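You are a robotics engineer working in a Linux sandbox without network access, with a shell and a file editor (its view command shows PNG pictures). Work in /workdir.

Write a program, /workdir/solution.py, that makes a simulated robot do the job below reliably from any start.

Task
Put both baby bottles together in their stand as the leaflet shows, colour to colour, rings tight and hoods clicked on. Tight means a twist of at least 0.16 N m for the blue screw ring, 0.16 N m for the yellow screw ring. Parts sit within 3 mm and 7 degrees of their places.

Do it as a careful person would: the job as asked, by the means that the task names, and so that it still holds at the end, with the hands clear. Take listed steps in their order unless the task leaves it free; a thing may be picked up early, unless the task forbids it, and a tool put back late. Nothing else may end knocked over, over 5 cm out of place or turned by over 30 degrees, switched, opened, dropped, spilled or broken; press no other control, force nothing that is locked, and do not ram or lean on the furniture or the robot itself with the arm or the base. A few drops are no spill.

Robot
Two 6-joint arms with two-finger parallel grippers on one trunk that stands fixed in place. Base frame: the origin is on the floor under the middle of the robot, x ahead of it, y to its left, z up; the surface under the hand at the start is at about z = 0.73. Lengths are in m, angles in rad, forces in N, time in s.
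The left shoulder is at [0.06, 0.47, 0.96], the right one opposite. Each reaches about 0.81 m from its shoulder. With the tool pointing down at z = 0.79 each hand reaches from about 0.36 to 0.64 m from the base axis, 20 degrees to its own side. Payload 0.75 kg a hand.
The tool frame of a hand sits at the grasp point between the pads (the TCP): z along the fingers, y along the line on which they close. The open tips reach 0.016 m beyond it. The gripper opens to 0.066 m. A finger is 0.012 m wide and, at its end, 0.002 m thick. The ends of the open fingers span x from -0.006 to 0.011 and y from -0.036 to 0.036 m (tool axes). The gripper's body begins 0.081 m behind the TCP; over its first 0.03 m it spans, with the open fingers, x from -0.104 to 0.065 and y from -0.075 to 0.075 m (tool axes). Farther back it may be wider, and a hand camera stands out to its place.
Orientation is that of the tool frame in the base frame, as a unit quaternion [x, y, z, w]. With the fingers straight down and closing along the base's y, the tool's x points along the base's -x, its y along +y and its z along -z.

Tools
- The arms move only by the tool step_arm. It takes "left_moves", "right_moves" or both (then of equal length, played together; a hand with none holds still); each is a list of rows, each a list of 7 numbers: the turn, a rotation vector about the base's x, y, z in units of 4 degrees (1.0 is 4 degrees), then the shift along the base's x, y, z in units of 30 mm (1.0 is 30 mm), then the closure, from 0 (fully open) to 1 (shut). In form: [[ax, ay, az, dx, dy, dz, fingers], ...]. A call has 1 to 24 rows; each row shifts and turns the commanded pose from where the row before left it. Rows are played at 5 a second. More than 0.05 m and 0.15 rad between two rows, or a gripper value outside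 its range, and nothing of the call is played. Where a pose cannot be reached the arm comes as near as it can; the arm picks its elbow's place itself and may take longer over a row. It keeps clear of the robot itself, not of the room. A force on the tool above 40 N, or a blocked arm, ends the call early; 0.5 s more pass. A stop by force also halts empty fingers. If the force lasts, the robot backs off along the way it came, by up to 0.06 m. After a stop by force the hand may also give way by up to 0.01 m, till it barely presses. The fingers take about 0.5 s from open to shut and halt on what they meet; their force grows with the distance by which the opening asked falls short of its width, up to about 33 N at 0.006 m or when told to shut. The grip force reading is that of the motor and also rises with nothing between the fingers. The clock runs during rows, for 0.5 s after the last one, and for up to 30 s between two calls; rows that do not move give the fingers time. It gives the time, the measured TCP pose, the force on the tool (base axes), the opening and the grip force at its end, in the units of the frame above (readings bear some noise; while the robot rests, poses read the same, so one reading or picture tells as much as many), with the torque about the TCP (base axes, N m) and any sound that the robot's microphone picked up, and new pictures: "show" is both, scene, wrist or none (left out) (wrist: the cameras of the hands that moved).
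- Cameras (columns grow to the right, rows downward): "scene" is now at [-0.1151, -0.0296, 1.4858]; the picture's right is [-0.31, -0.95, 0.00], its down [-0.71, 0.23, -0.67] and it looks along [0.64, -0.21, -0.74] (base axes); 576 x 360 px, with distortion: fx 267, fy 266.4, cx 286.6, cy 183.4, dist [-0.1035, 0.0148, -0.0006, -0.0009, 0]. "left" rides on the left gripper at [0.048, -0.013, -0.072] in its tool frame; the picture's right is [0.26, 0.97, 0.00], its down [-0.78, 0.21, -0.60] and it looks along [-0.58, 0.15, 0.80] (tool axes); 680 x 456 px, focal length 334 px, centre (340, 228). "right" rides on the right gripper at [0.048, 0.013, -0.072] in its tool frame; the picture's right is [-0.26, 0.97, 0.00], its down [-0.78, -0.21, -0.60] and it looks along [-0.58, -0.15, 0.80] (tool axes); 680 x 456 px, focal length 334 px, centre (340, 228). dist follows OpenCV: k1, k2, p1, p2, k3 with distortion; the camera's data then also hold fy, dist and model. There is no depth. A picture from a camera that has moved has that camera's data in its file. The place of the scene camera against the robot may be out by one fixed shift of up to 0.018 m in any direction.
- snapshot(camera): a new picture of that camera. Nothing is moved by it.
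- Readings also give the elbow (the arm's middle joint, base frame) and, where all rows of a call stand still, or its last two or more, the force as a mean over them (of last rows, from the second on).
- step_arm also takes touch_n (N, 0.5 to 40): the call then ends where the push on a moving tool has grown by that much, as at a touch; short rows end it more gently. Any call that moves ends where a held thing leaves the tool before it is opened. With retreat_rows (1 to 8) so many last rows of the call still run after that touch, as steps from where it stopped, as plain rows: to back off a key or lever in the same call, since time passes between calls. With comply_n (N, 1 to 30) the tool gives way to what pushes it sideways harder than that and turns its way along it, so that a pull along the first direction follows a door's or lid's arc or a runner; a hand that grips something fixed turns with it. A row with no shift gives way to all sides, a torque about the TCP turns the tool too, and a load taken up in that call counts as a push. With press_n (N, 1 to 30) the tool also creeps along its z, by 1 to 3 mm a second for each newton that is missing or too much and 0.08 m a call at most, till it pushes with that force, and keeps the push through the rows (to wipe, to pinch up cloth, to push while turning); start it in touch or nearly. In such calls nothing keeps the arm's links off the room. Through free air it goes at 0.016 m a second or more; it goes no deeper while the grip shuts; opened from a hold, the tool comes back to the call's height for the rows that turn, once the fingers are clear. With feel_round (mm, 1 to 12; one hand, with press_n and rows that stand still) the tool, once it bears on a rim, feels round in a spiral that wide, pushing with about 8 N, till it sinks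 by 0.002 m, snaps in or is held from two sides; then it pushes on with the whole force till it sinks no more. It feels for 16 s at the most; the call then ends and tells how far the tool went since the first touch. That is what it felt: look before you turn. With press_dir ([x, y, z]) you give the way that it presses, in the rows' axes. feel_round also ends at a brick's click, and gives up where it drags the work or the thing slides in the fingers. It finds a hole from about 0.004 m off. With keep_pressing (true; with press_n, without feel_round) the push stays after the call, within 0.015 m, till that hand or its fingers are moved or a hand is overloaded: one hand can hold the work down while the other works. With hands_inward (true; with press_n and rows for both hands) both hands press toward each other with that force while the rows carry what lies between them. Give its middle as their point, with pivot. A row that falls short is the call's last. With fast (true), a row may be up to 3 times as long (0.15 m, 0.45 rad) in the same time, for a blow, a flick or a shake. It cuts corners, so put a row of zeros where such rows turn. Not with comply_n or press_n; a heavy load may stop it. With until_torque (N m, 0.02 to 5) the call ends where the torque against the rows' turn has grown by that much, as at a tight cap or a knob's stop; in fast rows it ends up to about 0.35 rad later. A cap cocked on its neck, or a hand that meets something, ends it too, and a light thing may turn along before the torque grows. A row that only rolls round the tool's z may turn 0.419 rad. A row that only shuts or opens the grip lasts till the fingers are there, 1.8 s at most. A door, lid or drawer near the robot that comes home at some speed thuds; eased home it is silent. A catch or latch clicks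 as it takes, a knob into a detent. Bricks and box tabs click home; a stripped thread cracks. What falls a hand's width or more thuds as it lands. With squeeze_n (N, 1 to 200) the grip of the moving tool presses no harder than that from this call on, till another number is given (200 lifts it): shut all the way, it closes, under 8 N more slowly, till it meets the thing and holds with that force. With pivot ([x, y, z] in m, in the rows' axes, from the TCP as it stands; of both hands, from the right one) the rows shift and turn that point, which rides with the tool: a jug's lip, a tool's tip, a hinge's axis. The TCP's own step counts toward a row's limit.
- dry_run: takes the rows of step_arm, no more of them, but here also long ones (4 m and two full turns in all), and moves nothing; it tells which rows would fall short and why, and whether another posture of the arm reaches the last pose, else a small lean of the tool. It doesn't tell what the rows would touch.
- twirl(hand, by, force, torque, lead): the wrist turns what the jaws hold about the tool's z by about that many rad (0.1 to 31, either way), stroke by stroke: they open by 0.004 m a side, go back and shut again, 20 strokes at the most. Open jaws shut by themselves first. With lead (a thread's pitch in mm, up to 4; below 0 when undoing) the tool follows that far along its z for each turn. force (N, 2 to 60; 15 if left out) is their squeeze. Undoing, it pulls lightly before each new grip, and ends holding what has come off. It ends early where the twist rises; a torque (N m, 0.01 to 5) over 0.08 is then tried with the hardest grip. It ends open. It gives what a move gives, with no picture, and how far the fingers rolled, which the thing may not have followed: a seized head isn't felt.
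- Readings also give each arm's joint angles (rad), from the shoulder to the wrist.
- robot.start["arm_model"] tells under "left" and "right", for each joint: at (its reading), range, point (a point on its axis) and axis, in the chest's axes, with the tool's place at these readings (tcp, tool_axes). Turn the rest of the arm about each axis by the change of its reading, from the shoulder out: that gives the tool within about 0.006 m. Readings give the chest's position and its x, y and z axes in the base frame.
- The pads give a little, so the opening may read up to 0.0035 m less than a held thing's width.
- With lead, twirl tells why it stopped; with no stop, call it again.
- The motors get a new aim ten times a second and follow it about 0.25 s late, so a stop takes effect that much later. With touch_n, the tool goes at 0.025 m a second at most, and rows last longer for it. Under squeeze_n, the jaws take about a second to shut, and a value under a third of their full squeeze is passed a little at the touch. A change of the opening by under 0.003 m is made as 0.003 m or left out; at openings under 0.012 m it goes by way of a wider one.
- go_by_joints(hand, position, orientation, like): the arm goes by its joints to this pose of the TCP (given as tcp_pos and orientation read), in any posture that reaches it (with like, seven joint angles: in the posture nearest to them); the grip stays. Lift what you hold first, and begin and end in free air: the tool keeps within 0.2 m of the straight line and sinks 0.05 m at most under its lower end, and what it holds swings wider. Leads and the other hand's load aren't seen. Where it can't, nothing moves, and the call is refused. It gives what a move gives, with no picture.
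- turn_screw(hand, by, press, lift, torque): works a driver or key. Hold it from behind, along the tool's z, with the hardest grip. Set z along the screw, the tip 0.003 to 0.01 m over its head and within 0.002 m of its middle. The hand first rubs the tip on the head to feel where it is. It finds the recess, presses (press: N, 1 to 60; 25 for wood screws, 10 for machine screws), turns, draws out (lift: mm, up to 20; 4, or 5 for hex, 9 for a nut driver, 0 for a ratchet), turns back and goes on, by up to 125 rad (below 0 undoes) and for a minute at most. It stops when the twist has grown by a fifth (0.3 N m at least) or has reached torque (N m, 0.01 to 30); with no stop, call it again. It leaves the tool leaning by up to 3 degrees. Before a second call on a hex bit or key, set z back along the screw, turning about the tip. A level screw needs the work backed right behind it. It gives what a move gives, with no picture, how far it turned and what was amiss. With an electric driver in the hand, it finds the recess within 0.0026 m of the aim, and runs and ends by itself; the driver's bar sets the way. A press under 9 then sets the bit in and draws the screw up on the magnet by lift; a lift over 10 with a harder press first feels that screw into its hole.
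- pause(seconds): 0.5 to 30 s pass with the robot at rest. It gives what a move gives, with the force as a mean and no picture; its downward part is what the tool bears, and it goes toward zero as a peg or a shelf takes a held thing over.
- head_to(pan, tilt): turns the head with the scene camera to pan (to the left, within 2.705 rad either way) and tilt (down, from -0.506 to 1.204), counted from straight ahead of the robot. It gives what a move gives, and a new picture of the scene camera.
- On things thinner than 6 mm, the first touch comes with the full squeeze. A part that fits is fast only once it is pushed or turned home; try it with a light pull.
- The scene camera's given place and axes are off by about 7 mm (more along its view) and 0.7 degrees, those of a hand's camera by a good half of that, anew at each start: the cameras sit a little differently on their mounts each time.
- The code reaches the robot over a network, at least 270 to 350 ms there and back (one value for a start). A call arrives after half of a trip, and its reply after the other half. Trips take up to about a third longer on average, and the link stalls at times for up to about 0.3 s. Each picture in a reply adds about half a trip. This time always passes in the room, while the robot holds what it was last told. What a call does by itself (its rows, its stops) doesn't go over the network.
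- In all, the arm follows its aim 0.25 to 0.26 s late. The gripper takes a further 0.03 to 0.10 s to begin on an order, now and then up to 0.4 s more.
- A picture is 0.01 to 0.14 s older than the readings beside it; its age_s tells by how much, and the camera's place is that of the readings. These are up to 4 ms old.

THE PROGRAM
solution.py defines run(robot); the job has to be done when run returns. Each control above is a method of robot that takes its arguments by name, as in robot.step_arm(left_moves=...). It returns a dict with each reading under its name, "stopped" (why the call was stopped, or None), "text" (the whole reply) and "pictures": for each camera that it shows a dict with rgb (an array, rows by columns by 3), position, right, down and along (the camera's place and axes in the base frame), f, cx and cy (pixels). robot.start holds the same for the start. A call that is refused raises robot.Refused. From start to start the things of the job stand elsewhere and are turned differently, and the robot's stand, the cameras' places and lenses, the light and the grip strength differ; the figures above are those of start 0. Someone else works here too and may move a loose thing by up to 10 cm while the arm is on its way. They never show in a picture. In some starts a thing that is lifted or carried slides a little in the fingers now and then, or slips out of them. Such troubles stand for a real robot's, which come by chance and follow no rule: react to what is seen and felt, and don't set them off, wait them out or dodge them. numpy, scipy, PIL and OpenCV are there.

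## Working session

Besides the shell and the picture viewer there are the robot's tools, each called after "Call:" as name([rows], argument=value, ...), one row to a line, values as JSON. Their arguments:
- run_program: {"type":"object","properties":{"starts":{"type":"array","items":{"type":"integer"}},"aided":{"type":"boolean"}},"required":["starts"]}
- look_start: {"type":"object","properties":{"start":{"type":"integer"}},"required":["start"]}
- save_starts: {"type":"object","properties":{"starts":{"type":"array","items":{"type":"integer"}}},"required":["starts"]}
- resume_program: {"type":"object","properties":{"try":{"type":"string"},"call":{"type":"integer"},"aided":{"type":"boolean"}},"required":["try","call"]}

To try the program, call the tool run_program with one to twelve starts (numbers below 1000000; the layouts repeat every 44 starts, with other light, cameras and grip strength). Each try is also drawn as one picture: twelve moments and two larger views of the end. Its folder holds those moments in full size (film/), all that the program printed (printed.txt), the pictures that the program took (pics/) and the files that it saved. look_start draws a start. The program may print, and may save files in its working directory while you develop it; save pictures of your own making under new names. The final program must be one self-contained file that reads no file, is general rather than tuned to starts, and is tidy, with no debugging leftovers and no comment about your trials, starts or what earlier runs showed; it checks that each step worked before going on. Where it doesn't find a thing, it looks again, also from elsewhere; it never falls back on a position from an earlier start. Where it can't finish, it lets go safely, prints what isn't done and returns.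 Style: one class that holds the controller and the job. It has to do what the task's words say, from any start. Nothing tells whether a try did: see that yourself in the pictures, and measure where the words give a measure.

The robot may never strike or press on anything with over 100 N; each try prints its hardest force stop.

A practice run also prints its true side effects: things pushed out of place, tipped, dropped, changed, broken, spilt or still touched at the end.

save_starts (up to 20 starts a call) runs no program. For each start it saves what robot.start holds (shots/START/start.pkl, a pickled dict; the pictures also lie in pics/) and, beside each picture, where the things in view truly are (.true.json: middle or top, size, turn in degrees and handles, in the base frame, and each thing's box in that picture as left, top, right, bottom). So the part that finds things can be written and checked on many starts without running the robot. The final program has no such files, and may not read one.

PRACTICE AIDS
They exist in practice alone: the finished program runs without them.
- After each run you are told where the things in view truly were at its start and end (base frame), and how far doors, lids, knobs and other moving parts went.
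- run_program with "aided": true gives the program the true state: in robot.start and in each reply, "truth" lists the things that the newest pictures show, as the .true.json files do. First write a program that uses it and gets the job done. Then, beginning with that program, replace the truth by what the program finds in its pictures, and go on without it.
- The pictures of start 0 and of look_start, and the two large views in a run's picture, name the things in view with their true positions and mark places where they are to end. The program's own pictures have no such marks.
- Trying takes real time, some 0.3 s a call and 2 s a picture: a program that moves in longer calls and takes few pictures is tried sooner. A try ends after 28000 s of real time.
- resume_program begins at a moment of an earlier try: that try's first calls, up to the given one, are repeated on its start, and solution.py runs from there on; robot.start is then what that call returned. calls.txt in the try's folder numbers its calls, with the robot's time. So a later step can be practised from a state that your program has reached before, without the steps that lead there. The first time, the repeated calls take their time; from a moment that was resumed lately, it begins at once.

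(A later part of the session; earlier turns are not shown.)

```bash
cd /workdir; for r in 049 050; do echo == $r; ls runs/${r}_start28; cut -c1-200 runs/${r}_start28/notes.txt | head -130; done; cat dev/r_h3.py
```

```text
== 049
calls.txt
dbg
film
film.png
notes.txt
pics
printed.txt
solution.py
      settle 0 miss [-1.6 -1.1  0.8] 0.012
      settle 0 miss [0.3 1.2 2.3] 0.003
air 0.07
air 0.1
air 0.02
air 0.05
air 0.06
air 0.11
air 0.09
      stand 0.53 False moved [-1.4  0.7  0.1] yaw 0.1
free F [-0.6, 0.3, 1.7] T -0.01 z 921.9 TRUE z 0.851 rel 118 bottle -77.0 [0.449, -0.011, 0.805] stand ([0.449, -0.011, 0.861], 0) TL [-0.08, -0.02, 0.02]
      settle 0 miss [ 0.4  0.5 -1.7] 0.008
      settle 1 miss [-0.3  0.9 -1.1] 0.013
0.0466
1.6 F [-3.4, -0.7, 2.8] T 0.03 z 885.5 TRUE z 0.85 rel 118 bottle -77.0 [0.45, -0.011, 0.805] stand y ([0.45, -0.011, 0.861], 0) TL [-0.05, 0.12, -0.03]
1.5 F [5.1, 4.2, 6.8] T 0.13 z 884.8 TRUE z 0.849 rel 113 bottle -77.0 [0.451, -0.01, 0.804] stand  ([0.452, -0.009, 0.86], 1) TL [0.12, 0.08, 0.01]
1.4 F [3.8, 3.5, 7.2] T 0.12 z 884.7 TRUE z 0.849 rel 107 bottle -77.0 [0.451, -0.01, 0.804] stand  ([0.452, -0.009, 0.86], 1) TL [0.07, 0.07, -0.06]
1.3 F [3.1, 3.9, 7.5] T 0.12 z 884.8 TRUE z 0.849 rel 101 bottle -77.0 [0.451, -0.01, 0.804] stand  ([0.452, -0.009, 0.86], 1) TL [-0.01, 0.11, -0.02]
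1.2 F [3.1, 3.0, 6.8] T 0.1 z 884.5 TRUE z 0.849 rel 96 bottle -77.0 [0.451, -0.01, 0.804] stand y ([0.452, -0.009, 0.86], 1) TL [0.0, 0.12, 0.0]
1.1 F [3.3, 4.9, 6.2] T 0.12 z 884.5 TRUE z 0.849 rel 90 bottle -77.0 [0.451, -0.01, 0.804] stand y ([0.452, -0.009, 0.86], 1) TL [0.15, 0.14, -0.09]
1.0 F [3.6, 6.0, 5.4] T 0.13 z 884.5 TRUE z 0.849 rel 84 bottle -77.0 [0.451, -0.009, 0.804] stand  ([0.452, -0.009, 0.86], 1) TL [0.17, 0.1, -0.05]
0.9 F [2.0, 4.8, 5.5] T 0.14 z 884.4 TRUE z 0.849 rel 79 bottle -77.0 [0.451, -0.009, 0.804] stand  ([0.452, -0.009, 0.86], 1) TL [0.07, 0.16, -0.04]
0.8 F [4.3, 6.6, 5.0] T 0.13 z 884.4 TRUE z 0.849 rel 73 bottle -77.0 [0.451, -0.009, 0.804] stand  ([0.452, -0.009, 0.86], 1) TL [0.21, 0.11, -0.03]
0.7 F [-0.4, 1.4, 2.6] T 0.11 z 884.6 TRUE z 0.849 rel 67 bottle -77.0 [0.451, -0.01, 0.804] stand y ([0.452, -0.01, 0.86], 1) TL [0.19, 0.14, 0.01]
0.6 F [-6.2, -5.4, 0.4] T 0.1 z 884.3 TRUE z 0.849 rel 61 bottle -77.0 [0.45, -0.011, 0.804] stand y ([0.45, -0.011, 0.86], 1) TL [0.17, 0.06, -0.01]
0.5 F [-6.4, -6.6, 1.7] T 0.08 z 884.3 TRUE z 0.849 rel 55 bottle -77.0 [0.45, -0.011, 0.804] stand y ([0.45, -0.011, 0.86], 1) TL [-0.05, 0.09, 0.02]
0.4 F [-7.3, -6.4, 3.1] T 0.1 z 884.1 TRUE z 0.849 rel 50 bottle -77.0 [0.45, -0.011, 0.804] stand y ([0.45, -0.011, 0.86], 0) TL [-0.1, 0.03, -0.04]
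0.3 F [-6.4, -5.0, 1.6] T 0.13 z 884.0 TRUE z 0.849 rel 44 bottle -77.0 [0.45, -0.011, 0.804] stand y ([0.45, -0.011, 0.86], 0) TL [0.21, 0.09, -0.04]
      stand 0.61 True moved [-0.7  0.3 -0.3] yaw -0.5
free F [0.7, 0.7, 2.6] T -0.03 z 919.8 TRUE z 0.849 rel 44 bottle -77.0 [0.45, -0.011, 0.804] stand y ([0.45, -0.011, 0.86], 0) TL [0.06, 0.01, 0.05]
      settle 0 miss [ 0.3  1.  -2. ] 0.014
      settle 1 miss [-0.8  0.5  2.5] 0.009
      settle 2 miss [-0.3  0.2 -0.3] 0.007
0.0468
1.6 F [-1.9, -1.7, 2.5] T 0.0 z 884.5 TRUE z 0.849 rel 44 bottle -77.0 [0.45, -0.011, 0.804] stand y ([0.45, -0.011, 0.86], 0) TL [-0.05, 0.06, -0.01]
1.5 F [5.3, 4.4, 6.6] T 0.39 z 883.8 TRUE z 0.849 rel 39 bottle -77.0 [0.45, -0.009, 0.804] stand y ([0.451, -0.009, 0.86], 0) TL [-0.07, 0.04, -0.11]
1.4 F [4.4, 5.1, 5.9] T 0.08 z 883.9 TRUE z 0.849 rel 33 bottle -77.0 [0.451, -0.009, 0.804] stand  ([0.451, -0.009, 0.86], 1) TL [0.02, 0.08, -0.17]
1.3 F [3.1, 4.4, 7.0] T 0.13 z 883.9 TRUE z 0.849 rel 27 bottle -77.0 [0.451, -0.009, 0.804] stand  ([0.451, -0.009, 0.86], 1) TL [0.03, -0.01, -0.01]
1.2 F [3.8, 3.9, 6.2] T 0.57 z 883.7 TRUE z 0.849 rel 22 bottle -77.0 [0.451, -0.009, 0.804] stand  ([0.451, -0.009, 0.86], 1) TL [-0.03, 0.01, -0.34]
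1.1 F [6.1, 5.6, 4.5] T 0.6 z 883.4 TRUE z 0.849 rel 22 bottle -77.0 [0.451, -0.009, 0.804] stand  ([0.451, -0.009, 0.859], 1) TL [0.09, -0.04, -0.39]
1.0 F [5.2, 6.9, 5.3] T 0.57 z 883.0 TRUE z 0.849 rel 22 bottle -77.0 [0.45, -0.009, 0.804] stand y ([0.451, -0.009, 0.859], 0) TL [0.08, -0.01, -0.4]
0.9 F [2.5, 3.2, 4.6] T 0.82 z 882.6 TRUE z 0.849 rel 23 bottle -80.0 [0.449, -0.01, 0.804] stand y ([0.449, -0.01, 0.859], 0) TL [0.01, 0.01, -0.69]
0.8 F [4.5, 7.8, 4.5] T 0.41 z 882.8 TRUE z 0.849 rel 22 bottle -85.0 [0.448, -0.009, 0.804] stand  ([0.448, -0.009, 0.859], 0) TL [0.05, 0.05, -0.44]
0.7 F [0.3, 1.0, 2.1] T 0.76 z 882.6 TRUE z 0.849 rel 23 bottle -91.0 [0.447, -0.008, 0.804] stand  ([0.447, -0.008, 0.859], 0) TL [-0.06, -0.03, -0.54]
end F [-0.6, 0.8, -3.6] T -0.07 z 892.3 TRUE z 0.849 rel 22 bottle -90.0 [0.448, -0.008, 0.805] stand  ([0.447, -0.008, 0.86], 1) TL [0.05, -0.06, 0.04]
== 050
calls.txt
film
film.png
notes.txt
pics
printed.txt
solution.py
      settle 0 miss [ -2.4  -3.2 -22.1] 0.036
      settle 1 miss [ 0.2 -0.  -0.8] 0.004
0.0462
back
0.90 P0 Fz 3.6 T -0.09 TL 0.14 z 884.6 z 0.849 rel 28 bottle -90.0 [0.448, -0.008, 0.805] stand  ([0.448, -0.008, 0.86], 1) ([0.448, -0.008, 0.879], -18.0, 1)
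1.00 P0 Fz 3.9 T -0.12 TL 0.08 z 884.7 z 0.849 rel 34 bottle -90.0 [0.448, -0.008, 0.804] stand  ([0.448, -0.008, 0.86], 1) ([0.448, -0.008, 0.879], -18.0, 1)
1.10 P0 Fz 2.3 T -0.39 TL 0.26 z 884.3 z 0.849 rel 39 bottle -90.0 [0.448, -0.008, 0.804] stand  ([0.448, -0.009, 0.86], 1) ([0.448, -0.009, 0.879], -18.0, 1)
1.20 P0 Fz 1.2 T -0.11 TL 0.13 z 884.2 z 0.849 rel 45 bottle -90.0 [0.448, -0.008, 0.804] stand  ([0.448, -0.009, 0.86], 1) ([0.448, -0.009, 0.879], -18.0, 1)
1.30 P0 Fz 3.2 T -0.15 TL 0.11 z 884.2 z 0.849 rel 51 bottle -90.0 [0.448, -0.008, 0.804] stand  ([0.448, -0.008, 0.86], 1) ([0.448, -0.009, 0.879], -18.0, 1)
1.40 P0 Fz 3.3 T -0.15 TL 0.13 z 884.3 z 0.849 rel 57 bottle -90.0 [0.448, -0.008, 0.804] stand  ([0.448, -0.008, 0.86], 1) ([0.448, -0.009, 0.879], -18.0, 1)
1.50 P0 Fz 3.0 T -0.12 TL 0.1 z 884.4 z 0.849 rel 62 bottle -90.0 [0.448, -0.008, 0.804] stand  ([0.448, -0.008, 0.86], 1) ([0.448, -0.009, 0.879], -18.0, 1)
1.60 P0 Fz 2.3 T -0.14 TL 0.11 z 884.3 z 0.849 rel 68 bottle -90.0 [0.448, -0.008, 0.804] stand  ([0.448, -0.008, 0.86], 1) ([0.448, -0.009, 0.879], -18.0, 1)
forward
1.55 P0 Fz 7.3 T 0.12 TL -0.1 z 884.5 z 0.849 rel 66 bottle -90.0 [0.449, -0.007, 0.804] stand  ([0.449, -0.007, 0.86], 1) ([0.449, -0.008, 0.879], -18.0, 1)
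1.50 P0 Fz 6.7 T 0.14 TL -0.07 z 884.4 z 0.849 rel 63 bottle -90.0 [0.449, -0.007, 0.804] stand  ([0.45, -0.007, 0.86], 1) ([0.449, -0.007, 0.879], -18.0, 1)
1.45 P0 Fz 7.3 T 0.16 TL -0.09 z 884.3 z 0.849 rel 60 bottle -90.0 [0.449, -0.007, 0.804] stand  ([0.45, -0.007, 0.86], 1) ([0.45, -0.007, 0.879], -18.0, 1)
1.40 P0 Fz 7.4 T 0.17 TL -0.1 z 884.2 z 0.849 rel 58 bottle -90.0 [0.45, -0.006, 0.804] stand y ([0.45, -0.007, 0.86], 0) ([0.45, -0.007, 0.879], -18.0, 0)
1.35 P0 Fz 7.4 T 0.12 TL 0.06 z 884.1 z 0.849 rel 54 bottle -90.0 [0.45, -0.006, 0.804] stand y ([0.45, -0.006, 0.86], 0) ([0.45, -0.007, 0.879], -18.0, 0)
1.30 P0 Fz 5.9 T 0.11 TL -0.06 z 884.0 z 0.849 rel 52 bottle -90.0 [0.45, -0.006, 0.804] stand y ([0.45, -0.006, 0.86], 0) ([0.45, -0.006, 0.879], -18.0, 0)
1.25 P0 Fz 6.1 T 0.08 TL -0.05 z 884.1 z 0.849 rel 49 bottle -90.0 [0.45, -0.006, 0.804] stand y ([0.45, -0.006, 0.86], 0) ([0.45, -0.006, 0.879], -18.0, 0)
1.20 P0 Fz 7.9 T 0.11 TL -0.04 z 884.0 z 0.849 rel 46 bottle -90.0 [0.45, -0.006, 0.804] stand y ([0.45, -0.006, 0.86], 0) ([0.45, -0.006, 0.879], -18.0, 0)
1.15 P0 Fz 6.9 T 0.4 TL -0.09 z 884.0 z 0.849 rel 43 bottle -90.0 [0.45, -0.006, 0.804] stand y ([0.45, -0.006, 0.86], 0) ([0.45, -0.006, 0.879], -18.0, 0)
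1.10 P0 Fz 5.4 T 0.37 TL -0.15 z 883.9 z 0.849 rel 40 bottle -90.0 [0.45, -0.006, 0.804] stand y ([0.45, -0.006, 0.859], 0) ([0.45, -0.006, 0.878], -18.0, 0)
1.05 P0 Fz 7.4 T 0.39 TL -0.18 z 884.0 z 0.849 rel 38 bottle -90.0 [0.45, -0.006, 0.804] stand y ([0.45, -0.006, 0.859], 0) ([0.45, -0.006, 0.878], -18.0, 0)
1.00 P0 Fz 2.7 T 0.1 TL -0.12 z 883.9 z 0.849 rel 35 bottle -90.0 [0.45, -0.006, 0.804] stand y ([0.45, -0.006, 0.859], 0) ([0.45, -0.006, 0.878], -18.0, 0)
0.95 P0 Fz 7.2 T 0.08 TL -0.13 z 883.9 z 0.849 rel 32 bottle -90.0 [0.45, -0.006, 0.804] stand y ([0.45, -0.006, 0.859], 0) ([0.45, -0.006, 0.878], -18.0, 0)
0.90 P0 Fz 6.4 T 0.13 TL -0.12 z 883.9 z 0.849 rel 29 bottle -90.0 [0.45, -0.006, 0.804] stand y ([0.45, -0.006, 0.859], 0) ([0.45, -0.006, 0.878], -18.0, 0)
0.85 P0 Fz 3.6 T 0.12 TL -0.06 z 883.9 z 0.849 rel 26 bottle -90.0 [0.45, -0.006, 0.804] stand y ([0.45, -0.006, 0.859], 0) ([0.45, -0.006, 0.878], -18.0, 0)
0.80 P0 Fz 4.5 T 0.1 TL -0.05 z 883.9 z 0.849 rel 23 bottle -90.0 [0.45, -0.006, 0.804] stand y ([0.45, -0.006, 0.859], 0) ([0.45, -0.006, 0.879], -18.0, 0)
0.75 P0 Fz 4.1 T 0.76 TL -0.48 z 883.8 z 0.849 rel 22 bottle -90.0 [0.45, -0.006, 0.804] stand y ([0.449, -0.006, 0.859], 0) ([0.449, -0.006, 0.878], -18.0, 0)
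0.70 P0 Fz 3.6 T 0.87 TL -0.61 z 883.8 z 0.849 rel 23 bottle -91.0 [0.449, -0.007, 0.804] stand  ([0.449, -0.006, 0.859], 0) ([0.448, -0.007, 0.878], -18.0, 0)
back
0.80 P0 Fz 5.4 T -0.15 TL -0.04 z 883.8 z 0.849 rel 26 bottle -90.0 [0.449, -0.007, 0.804] stand  ([0.449, -0.007, 0.859], 0) ([0.449, -0.007, 0.878], -18.0, 0)
0.90 P0 Fz 6.2 T -0.08 TL -0.06 z 883.8 z 0.849 rel 32 bottle -90.0 [0.45, -0.006, 0.804] stand y ([0.45, -0.006, 0.859], 0) ([0.449, -0.006, 0.878], -18.0, 0)
1.00 P0 Fz 1.7 T -0.35 TL 0.14 z 884.0 z 0.849 rel 37 bottle -90.0 [0.449, -0.007, 0.804] stand  ([0.449, -0.007, 0.86], 0) ([0.449, -0.007, 0.879], -18.0, 0)
1.10 P0 Fz 2.5 T -0.08 TL 0.01 z 884.0 z 0.849 rel 43 bottle -90.0 [0.448, -0.007, 0.804] stand  ([0.449, -0.008, 0.86], 0) ([0.448, -0.008, 0.879], -18.0, 0)
1.20 P0 Fz 1.5 T -0.11 TL 0.09 z 884.1 z 0.849 rel 50 bottle -91.0 [0.448, -0.008, 0.804] stand  ([0.448, -0.008, 0.86], 0) ([0.448, -0.008, 0.879], -18.0, 0)
1.30 P0 Fz 2.4 T -0.15 TL -0.01 z 884.0 z 0.849 rel 55 bottle -91.0 [0.448, -0.008, 0.804] stand  ([0.448, -0.008, 0.86], 0) ([0.448, -0.008, 0.879], -18.0, 0)
1.40 P0 Fz 2.5 T -0.21 TL 0.08 z 884.1 z 0.849 rel 61 bottle -91.0 [0.448, -0.008, 0.804] stand  ([0.448, -0.008, 0.86], 0) ([0.448, -0.008, 0.879], -18.0, 0)
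1.50 P0 Fz 2.3 T -0.15 TL 0.08 z 884.1 z 0.849 rel 67 bottle -91.0 [0.448, -0.008, 0.804] stand  ([0.448, -0.008, 0.86], 0) ([0.448, -0.008, 0.879], -18.0, 0)
1.60 P0 Fz 1.9 T -0.12 TL 0.07 z 884.2 z 0.849 rel 72 bottle -91.0 [0.448, -0.008, 0.804] stand  ([0.448, -0.008, 0.86], 0) ([0.448, -0.008, 0.879], -18.0, 0)
forward
1.55 P0 Fz 6.6 T 0.14 TL -0.07 z 884.0 z 0.849 rel 69 bottle -90.0 [0.449, -0.007, 0.804] stand  ([0.45, -0.007, 0.86], 0) ([0.449, -0.007, 0.879], -18.0, 0)
1.50 P0 Fz 6.7 T 0.12 TL -0.11 z 884.0 z 0.849 rel 66 bottle -90.0 [0.449, -0.007, 0.804] stand  ([0.45, -0.007, 0.86], 0) ([0.45, -0.007, 0.879], -18.0, 0)
1.45 P0 Fz 6.7 T 0.12 TL -0.04 z 883.9 z 0.849 rel 64 bottle -90.0 [0.45, -0.007, 0.804] stand y ([0.45, -0.007, 0.86], 0) ([0.45, -0.007, 0.879], -18.0, 0)
1.40 P0 Fz 7.6 T 0.16 TL -0.06 z 883.9 z 0.849 rel 61 bottle -90.0 [0.45, -0.007, 0.804] stand y ([0.45, -0.007, 0.86], 1) ([0.45, -0.007, 0.879], -18.0, 0)
1.35 P0 Fz 7.1 T 0.23 TL -0.1 z 883.9 z 0.849 rel 58 bottle -90.0 [0.45, -0.006, 0.804] stand y ([0.45, -0.007, 0.86], 1) ([0.45, -0.007, 0.879], -18.0, 0)
1.30 P0 Fz 6.1 T 0.12 TL -0.02 z 884.1 z 0.849 rel 55 bottle -90.0 [0.45, -0.006, 0.804] stand y ([0.45, -0.007, 0.86], 0) ([0.45, -0.007, 0.879], -18.0, 0)
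1.25 P0 Fz 5.8 T 0.07 TL -0.03 z 884.1 z 0.849 rel 52 bottle -90.0 [0.45, -0.006, 0.804] stand y ([0.45, -0.007, 0.86], 0) ([0.45, -0.007, 0.879], -18.0, 0)
1.20 P0 Fz 6.9 T 0.14 TL -0.08 z 884.0 z 0.849 rel 49 bottle -90.0 [0.45, -0.006, 0.804] stand y ([0.45, -0.007, 0.86], 0) ([0.45, -0.007, 0.879], -18.0, 0)
1.15 P0 Fz 6.2 T 0.1 TL -0.08 z 884.0 z 0.849 rel 46 bottle -90.0 [0.45, -0.006, 0.804] stand y ([0.45, -0.007, 0.86], 0) ([0.45, -0.007, 0.879], -18.0, 0)
1.10 P0 Fz 6.0 T 0.36 TL -0.11 z 883.7 z 0.849 rel 44 bottle -90.0 [0.45, -0.006, 0.804] stand y ([0.45, -0.006, 0.86], 0) ([0.45, -0.006, 0.879], -18.0, 0)
1.05 P0 Fz 6.7 T 0.1 TL -0.13 z 883.7 z 0.849 rel 41 bottle -90.0 [0.45, -0.006, 0.804] stand y ([0.45, -0.006, 0.86], 0) ([0.45, -0.006, 0.879], -18.0, 0)
1.00 P0 Fz 6.3 T 0.41 TL -0.18 z 883.6 z 0.849 rel 38 bottle -90.0 [0.45, -0.006, 0.804] stand y ([0.45, -0.006, 0.859], 0) ([0.45, -0.006, 0.878], -18.0, 0)
0.95 P0 Fz 6.2 T 0.11 TL -0.04 z 883.7 z 0.849 rel 35 bottle -90.0 [0.45, -0.006, 0.804] stand y ([0.45, -0.006, 0.859], 0) ([0.45, -0.006, 0.878], -18.0, 0)
0.90 P0 Fz 7.3 T 0.09 TL -0.1 z 883.5 z 0.849 rel 32 bottle -90.0 [0.45, -0.006, 0.804] stand y ([0.45, -0.006, 0.859], 0) ([0.45, -0.006, 0.878], -18.0, 0)
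0.85 P0 Fz 6.7 T 0.08 TL -0.13 z 883.5 z 0.849 rel 29 bottle -90.0 [0.45, -0.006, 0.804] stand y ([0.45, -0.006, 0.859], 0) ([0.45, -0.006, 0.878], -18.0, 0)
0.80 P0 Fz 5.2 T 0.12 TL -0.18 z 883.6 z 0.849 rel 27 bottle -90.0 [0.45, -0.006, 0.804] stand y ([0.45, -0.006, 0.859], 0) ([0.45, -0.007, 0.879], -18.0, 0)
0.75 P0 Fz 3.7 T 0.12 TL -0.06 z 883.7 z 0.849 rel 23 bottle -90.0 [0.45, -0.007, 0.804] stand y ([0.45, -0.007, 0.859], 0) ([0.45, -0.007, 0.879], -18.0, 0)
0.70 P0 Fz 4.2 T 0.83 TL -0.59 z 883.7 z 0.849 rel 23 bottle -91.0 [0.449, -0.007, 0.804] stand  ([0.449, -0.007, 0.859], 0) ([0.448, -0.007, 0.878], -18.0, 0)
0.65 P0 Fz 2.7 T 1.0 TL -0.77 z 883.4 z 0.849 rel 22 bottle -91.0 [0.448, -0.007, 0.804] stand  ([0.448, -0.007, 0.859], 0) ([0.448, -0.007, 0.878], -19.0, 0)
back
0.75 P20 Fz 26.2 T -0.08 TL -0.06 z 882.4 z 0.848 rel 24 bottle -91.0 [0.448, -0.007, 0.804] stand  ([0.448, -0.008, 0.859], 0) ([0.447, -0.008, 0.878], -19.0, 0)
0.85 P20 Fz 23.8 T -0.12 TL -0.05 z 882.4 z 0.848 rel 30 bottle -91.0 [0.448, -0.007, 0.804] stand  ([0.448, -0.008, 0.859], 0) ([0.447, -0.008, 0.878], -19.0, 0)
0.95 P20 Fz 23.1 T -0.08 TL 0.01 z 882.3 z 0.849 rel 35 bottle -91.0 [0.448, -0.007, 0.804] stand  ([0.447, -0.008, 0.859], 0) ([0.447, -0.008, 0.878], -19.0, 0)
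1.05 P20 Fz 22.0 T -0.42 TL 0.15 z 882.5 z 0.848 rel 40 bottle -91.0 [0.447, -0.008, 0.804] stand  ([0.447, -0.008, 0.859], 0) ([0.447, -0.008, 0.878], -19.0, 0)
1.15 P20 Fz 21.4 T -0.18 TL -0.06 z 882.5 z 0.849 rel 47 bottle -91.0 [0.447, -0.008, 0.804] stand  ([0.447, -0.008, 0.859], 1) ([0.447, -0.009, 0.878], -19.0, 1)
1.25 P20 Fz 21.2 T -0.17 TL -0.04 z 882.5 z 0.849 rel 53 bottle -91.0 [0.447, -0.008, 0.804] stand  ([0.447, -0.009, 0.86], 1) ([0.446, -0.009, 0.878], -19.0, 1)
1.35 P20 Fz 24.4 T -0.17 TL -0.02 z 882.5 z 0.849 rel 58 bottle -91.0 [0.447, -0.008, 0.804] stand  ([0.447, -0.009, 0.86], 1) ([0.447, -0.009, 0.878], -19.0, 1)
1.45 P20 Fz 21.8 T -0.19 TL 0.04 z 882.6 z 0.849 rel 64 bottle -91.0 [0.447, -0.008, 0.804] stand  ([0.447, -0.009, 0.86], 1) ([0.446, -0.009, 0.878], -19.0, 1)
1.55 P20 Fz 23.7 T -0.16 TL 0.0 z 882.7 z 0.849 rel 70 bottle -91.0 [0.447, -0.008, 0.804] stand  ([0.447, -0.009, 0.86], 1) ([0.446, -0.009, 0.878], -19.0, 1)
1.65 P20 Fz 23.3 T -0.18 TL -0.03 z 882.7 z 0.849 rel 75 bottle -91.0 [0.447, -0.008, 0.804] stand  ([0.447, -0.009, 0.86], 1) ([0.446, -0.009, 0.878], -19.0, 1)
forward
1.60 P20 Fz 26.9 T 0.13 TL -0.22 z 882.6 z 0.849 rel 73 bottle -91.0 [0.447, -0.008, 0.804] stand  ([0.447, -0.009, 0.86], 1) ([0.447, -0.009, 0.878], -19.0, 1)
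1.55 P20 Fz 26.5 T 0.12 TL -0.11 z 882.5 z 0.849 rel 71 bottle -91.0 [0.447, -0.008, 0.804] stand  ([0.447, -0.009, 0.86], 1) ([0.447, -0.009, 0.878], -19.0, 1)
1.50 P20 Fz 26.9 T 0.15 TL -0.04 z 882.4 z 0.849 rel 68 bottle -91.0 [0.447, -0.008, 0.804] stand  ([0.447, -0.009, 0.86], 1) ([0.447, -0.009, 0.878], -19.0, 1)
1.45 P20 Fz 27.0 T 0.11 TL -0.02 z 882.4 z 0.849 rel 65 bottle -91.0 [0.447, -0.008, 0.804] stand  ([0.447, -0.009, 0.859], 0) ([0.447, -0.009, 0.878], -19.0, 0)
1.40 P20 Fz 26.2 T 0.11 TL -0.12 z 882.3 z 0.849 rel 62 bottle -91.0 [0.447, -0.008, 0.804] stand  ([0.447, -0.009, 0.859], 1) ([0.447, -0.009, 0.878], -19.0, 0)
1.35 P20 Fz 26.0 T 0.19 TL -0.1 z 882.3 z 0.849 rel 59 bottle -91.0 [0.447, -0.008, 0.804] stand  ([0.447, -0.009, 0.859], 1) ([0.447, -0.009, 0.878], -19.0, 0)
1.30 P20 Fz 26.7 T 0.12 TL -0.06 z 882.3 z 0.849 rel 56 bottle -91.0 [0.447, -0.008, 0.804] stand  ([0.447, -0.009, 0.859], 0) ([0.447, -0.009, 0.878], -19.0, 0)
1.25 P20 Fz 26.3 T 0.27 TL -0.12 z 882.2 z 0.849 rel 53 bottle -91.0 [0.447, -0.008, 0.804] stand  ([0.447, -0.009, 0.859], 0) ([0.447, -0.009, 0.878], -19.0, 0)
1.20 P20 Fz 26.3 T 0.15 TL -0.06 z 882.5 z 0.849 rel 50 bottle -91.0 [0.447, -0.008, 0.804] stand  ([0.447, -0.009, 0.859], 0) ([0.447, -0.009, 0.878], -19.0, 0)
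1.15 P20 Fz 27.0 T 0.13 TL -0.07 z 882.4 z 0.849 rel 47 bottle -91.0 [0.447, -0.008, 0.804] stand  ([0.447, -0.009, 0.859], 0) ([0.447, -0.009, 0.878], -19.0, 0)
1.10 P20 Fz 26.8 T 0.17 TL 0.02 z 882.3 z 0.848 rel 44 bottle -91.0 [0.447, -0.008, 0.804] stand  ([0.447, -0.008, 0.859], 0) ([0.447, -0.009, 0.878], -19.0, 0)
1.05 P20 Fz 26.3 T 0.14 TL -0.17 z 882.4 z 0.848 rel 42 bottle -91.0 [0.447, -0.008, 0.804] stand  ([0.447, -0.009, 0.859], 1) ([0.447, -0.009, 0.878], -19.0, 0)
1.00 P20 Fz 25.9 T 0.37 TL -0.21 z 882.4 z 0.848 rel 39 bottle -91.0 [0.447, -0.008, 0.804] stand  ([0.447, -0.009, 0.859], 0) ([0.447, -0.009, 0.878], -19.0, 0)
0.95 P20 Fz 26.0 T 0.4 TL -0.24 z 882.3 z 0.848 rel 36 bottle -91.0 [0.447, -0.008, 0.804] stand  ([0.447, -0.009, 0.859], 1) ([0.447, -0.009, 0.878], -19.0, 0)
0.90 P20 Fz 25.1 T 0.14 TL -0.1 z 882.3 z 0.848 rel 33 bottle -91.0 [0.447, -0.008, 0.804] stand  ([0.447, -0.009, 0.859], 0) ([0.447, -0.009, 0.878], -19.0, 0)
0.85 P20 Fz 26.3 T 0.11 TL -0.13 z 882.2 z 0.848 rel 30 bottle -91.0 [0.447, -0.008, 0.804] stand  ([0.447, -0.009, 0.859], 1) ([0.447, -0.009, 0.878], -19.0, 1)
0.80 P20 Fz 26.8 T 0.15 TL -0.1 z 882.2 z 0.848 rel 27 bottle -91.0 [0.447, -0.008, 0.804] stand  ([0.447, -0.009, 0.859], 1) ([0.447, -0.009, 0.878], -19.0, 1)
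0.75 P20 Fz 22.4 T 0.13 TL -0.07 z 882.1 z 0.848 rel 24 bottle -91.0 [0.447, -0.008, 0.804] stand  ([0.447, -0.009, 0.859], 1) ([0.446, -0.009, 0.878], -19.0, 1)
0.70 P20 Fz 23.8 T 0.76 TL -0.52 z 882.0 z 0.848 rel 22 bottle -91.0 [0.447, -0.008, 0.804] stand  ([0.446, -0.009, 0.859], 1) ([0.446, -0.009, 0.878], -19.0, 1)
0.65 P20 Fz 23.2 T 1.04 TL -0.77 z 882.3 z 0.848 rel 23 bottle -92.0 [0.446, -0.008, 0.804] stand  ([0.446, -0.009, 0.859], 1) ([0.445, -0.009, 0.878], -19.0, 1)
back
0.75 P0 Fz 3.0 T -0.09 TL 0.02 z 882.5 z 0.849 rel 26 bottle -91.0 [0.448, -0.008, 0.804] stand  ([0.448, -0.008, 0.86], 0) ([0.448, -0.008, 0.879], -19.0, 0)
0.85 P0 Fz 3.8 T -0.12 TL 0.01 z 882.6 z 0.849 rel 31 bottle -91.0 [0.448, -0.007, 0.804] stand  ([0.448, -0.008, 0.86], 0) ([0.448, -0.008, 0.879], -19.0, 0)
0.95 P0 Fz 1.7 T -0.39 TL 0.15 z 882.7 z 0.849 rel 37 bottle -91.0 [0.449, -0.007, 0.804] stand  ([0.449, -0.008, 0.86], 1) ([0.448, -0.008, 0.879], -19.0, 1)
1.05 P0 Fz 1.6 T -0.09 TL 0.08 z 882.6 z 0.849 rel 43 bottle -91.0 [0.448, -0.007, 0.804] stand  ([0.449, -0.008, 0.86], 1) ([0.448, -0.008, 0.879], -19.0, 1)
1.15 P0 Fz 2.1 T -0.12 TL 0.09 z 882.7 z 0.849 rel 48 bottle -91.0 [0.448, -0.007, 0.804] stand  ([0.448, -0.008, 0.86], 1) ([0.448, -0.008, 0.879], -19.0, 1)
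1.25 P0 Fz 2.6 T -0.13 TL 0.03 z 883.1 z 0.849 rel 54 bottle -91.0 [0.448, -0.008, 0.804] stand  ([0.448, -0.008, 0.86], 1) ([0.448, -0.009, 0.879], -19.0, 1)
1.35 P0 Fz 2.6 T -0.14 TL 0.04 z 883.1 z 0.849 rel 60 bottle -91.0 [0.448, -0.007, 0.804] stand  ([0.448, -0.008, 0.86], 1) ([0.448, -0.009, 0.879], -19.0, 1)
1.45 P0 Fz 2.6 T -0.13 TL -0.01 z 883.0 z 0.849 rel 65 bottle -91.0 [0.448, -0.007, 0.804] stand  ([0.448, -0.008, 0.86], 1) ([0.448, -0.008, 0.879], -19.0, 1)
1.55 P0 Fz 1.7 T -0.13 TL 0.08 z 883.0 z 0.849 rel 71 bottle -91.0 [0.448, -0.007, 0.804] stand  ([0.449, -0.008, 0.86], 1) ([0.448, -0.008, 0.879], -19.0, 1)
1.65 P0 Fz 1.2 T -0.16 TL 0.12 z 883.1 z 0.849 rel 77 bottle -91.0 [0.448, -0.007, 0.804] stand  ([0.448, -0.008, 0.86], 1) ([0.448, -0.009, 0.879], -19.0, 1)
forward
1.60 P0 Fz 7.5 T 0.18 TL -0.13 z 883.0 z 0.849 rel 75 bottle -91.0 [0.449, -0.007, 0.804] stand  ([0.449, -0.008, 0.86], 1) ([0.449, -0.008, 0.879], -19.0, 1)
1.55 P0 Fz 6.4 T 0.22 TL -0.08 z 883.0 z 0.849 rel 72 bottle -91.0 [0.449, -0.006, 0.804] stand  ([0.45, -0.007, 0.86], 1) ([0.449, -0.008, 0.879], -19.0, 1)
1.50 P0 Fz 6.6 T 0.14 TL -0.08 z 882.9 z 0.849 rel 69 bottle -91.0 [0.45, -0.006, 0.804] stand y ([0.45, -0.007, 0.86], 1) ([0.45, -0.007, 0.879], -19.0, 1)
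1.45 P0 Fz 6.0 T 0.14 TL -0.04 z 882.9 z 0.849 rel 66 bottle -91.0 [0.45, -0.006, 0.804] stand y ([0.45, -0.007, 0.86], 1) ([0.45, -0.007, 0.879], -19.0, 1)
1.40 P0 Fz 6.5 T 0.12 TL -0.07 z 882.9 z 0.849 rel 63 bottle -91.0 [0.45, -0.006, 0.804] stand y ([0.45, -0.006, 0.86], 1) ([0.45, -0.007, 0.879], -19.0, 1)
1.35 P0 Fz 6.3 T 0.19 TL 0.02 z 882.8 z 0.849 rel 60 bottle -91.0 [0.45, -0.006, 0.804] stand y ([0.45, -0.006, 0.86], 1) ([0.45, -0.007, 0.879], -19.0, 1)
1.30 P0 Fz 6.7 T 0.22 TL -0.13 z 882.6 z 0.849 rel 58 bottle -91.0 [0.45, -0.006, 0.804] stand y ([0.45, -0.006, 0.86], 1) ([0.45, -0.007, 0.879], -19.0, 1)
1.25 P0 Fz 5.2 T 0.12 TL -0.08 z 882.7 z 0.849 rel 55 bottle -91.0 [0.45, -0.006, 0.804] stand y ([0.45, -0.006, 0.86], 1) ([0.45, -0.007, 0.879], -19.0, 1)
1.20 P0 Fz 6.4 T 0.17 TL -0.12 z 882.7 z 0.849 rel 52 bottle -91.0 [0.45, -0.006, 0.804] stand y ([0.45, -0.006, 0.86], 1) ([0.45, -0.007, 0.879], -19.0, 1)
1.15 P0 Fz 4.3 T 0.14 TL -0.03 z 882.6 z 0.849 rel 49 bottle -91.0 [0.45, -0.006, 0.804] stand y ([0.45, -0.006, 0.86], 1) ([0.45, -0.006, 0.879], -19.0, 1)
1.10 P0 Fz 5.8 T 0.15 TL -0.1 z 882.6 z 0.849 rel 46 bottle -91.0 [0.45, -0.006, 0.804] stand y ([0.45, -0.006, 0.86], 1) ([0.45, -0.006, 0.879], -19.0, 1)
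1.05 P0 Fz 6.9 T 0.1 TL -0.03 z 882.4 z 0.849 rel 43 bottle -91.0 [0.45, -0.006, 0.804] stand y ([0.45, -0.006, 0.86], 1) ([0.45, -0.006, 0.879], -19.0, 1)
1.00 P0 Fz 5.3 T 0.32 TL -0.11 z 882.4 z 0.849 rel 40 bottle -91.0 [0.45, -0.006, 0.804] stand y ([0.45, -0.006, 0.86], 1) ([0.45, -0.006, 0.879], -19.0, 1)
0.95 P0 Fz 7.0 T 0.39 TL -0.21 z 882.4 z 0.849 rel 38 bottle -91.0 [0.45, -0.006, 0.804] stand y ([0.45, -0.006, 0.86], 1) ([0.45, -0.006, 0.879], -19.0, 1)
0.90 P0 Fz 5.1 T 0.1 TL -0.13 z 882.4 z 0.849 rel 34 bottle -91.0 [0.45, -0.006, 0.804] stand y ([0.45, -0.006, 0.86], 1) ([0.45, -0.006, 0.879], -19.0, 1)
0.85 P0 Fz 3.5 T 0.1 TL -0.06 z 882.5 z 0.849 rel 32 bottle -91.0 [0.45, -0.006, 0.804] stand y ([0.45, -0.006, 0.86], 1) ([0.45, -0.006, 0.879], -19.0, 1)
0.80 P0 Fz 4.0 T 0.15 TL -0.08 z 882.5 z 0.849 rel 29 bottle -91.0 [0.45, -0.006, 0.804] stand y ([0.45, -0.006, 0.86], 1) ([0.45, -0.006, 0.879], -19.0, 1)
0.75 P0 Fz 4.9 T 0.13 TL -0.1 z 882.5 z 0.849 rel 26 bottle -91.0 [0.45, -0.006, 0.804] stand y ([0.45, -0.006, 0.86], 1) ([0.45, -0.007, 0.879], -19.0, 1)
0.70 P0 Fz 3.5 T 0.12 TL -0.12 z 882.5 z 0.849 rel 23 bottle -91.0 [0.45, -0.006, 0.804] stand y ([0.45, -0.007, 0.86], 1) ([0.45, -0.007, 0.879], -19.0, 1)
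0.65 P0 Fz 3.3 T 0.98 TL -0.71 z 882.5 z 0.849 rel 22 bottle -91.0 [0.449, -0.006, 0.804] stand  ([0.449, -0.006, 0.86], 0) ([0.448, -0.006, 0.879], -19.0, 0)
0.60 P0 Fz 2.2 T 0.91 TL -0.74 z 882.8 z 0.849 rel 23 bottle -92.0 [0.449, -0.006, 0.804] stand  ([0.448, -0.006, 0.86], 0) ([0.448, -0.006, 0.879], -19.0, 0)
def run(robot):
    J = BottleJob(robot); J.__dict__.update(pickle.load(open('/workdir/runs/045_start28/dbg/cp_359.pkl', "rb")))
    J.__dict__.update(pickle.load(open(sorted(__import__('glob').glob('/workdir/runs/049_start28/dbg/0*_stand.pkl'))[-1], "rb"))[1])
    st=J.stacks['blue']; hand='right'; g=grasp_of(HOLDS['collar'],.4); foot=st.p
    P=lambda s,h:compose((foot+h*UP,about_z(s)),g)
    def go(s,press,tag=''):
        J.follow(hand,[J.joints_for(hand,P(s,.1005))],press=press,show='wrist')
        r=J.reading; J.truth=r['truth']; R=_true(J,'ring','blue',0); te=_true(J,'teat','tan',foot+.13*UP)
        J.note(f"{s:.2f} P{press} Fz {r[hand+'_ft_force'][2]} T {r[hand+'_ft_torque'][2]} TL {r['left_ft_torque'][2]} z {J.tool(hand)[0][2]*1000:.1f} {J.true_ring('blue')[5:62]} {R and (R['centre'],R['tilt'])} {te and (te['centre'],te['yaw'],te['tilt'])}")
        return r[hand+'_ft_torque'][2]
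    J.arms[hand].aim=forward(hand,J.joints(hand)-SAG); J.rise(hand,.03)
    J.settle(hand,P(.8,.1005),within=.0012,level=.0016); J.note(str(J.grip(hand,1.0,squeeze_n=200)))
    s=.8
    for press in (0,0,20,0):
        J.note('back')
        while s<1.55:
            s+=.1; go(s,press)
        J.note('forward'); n=0
        while n<2 and s>.3:
            s-=.05; n+=go(s,press)>.5
```

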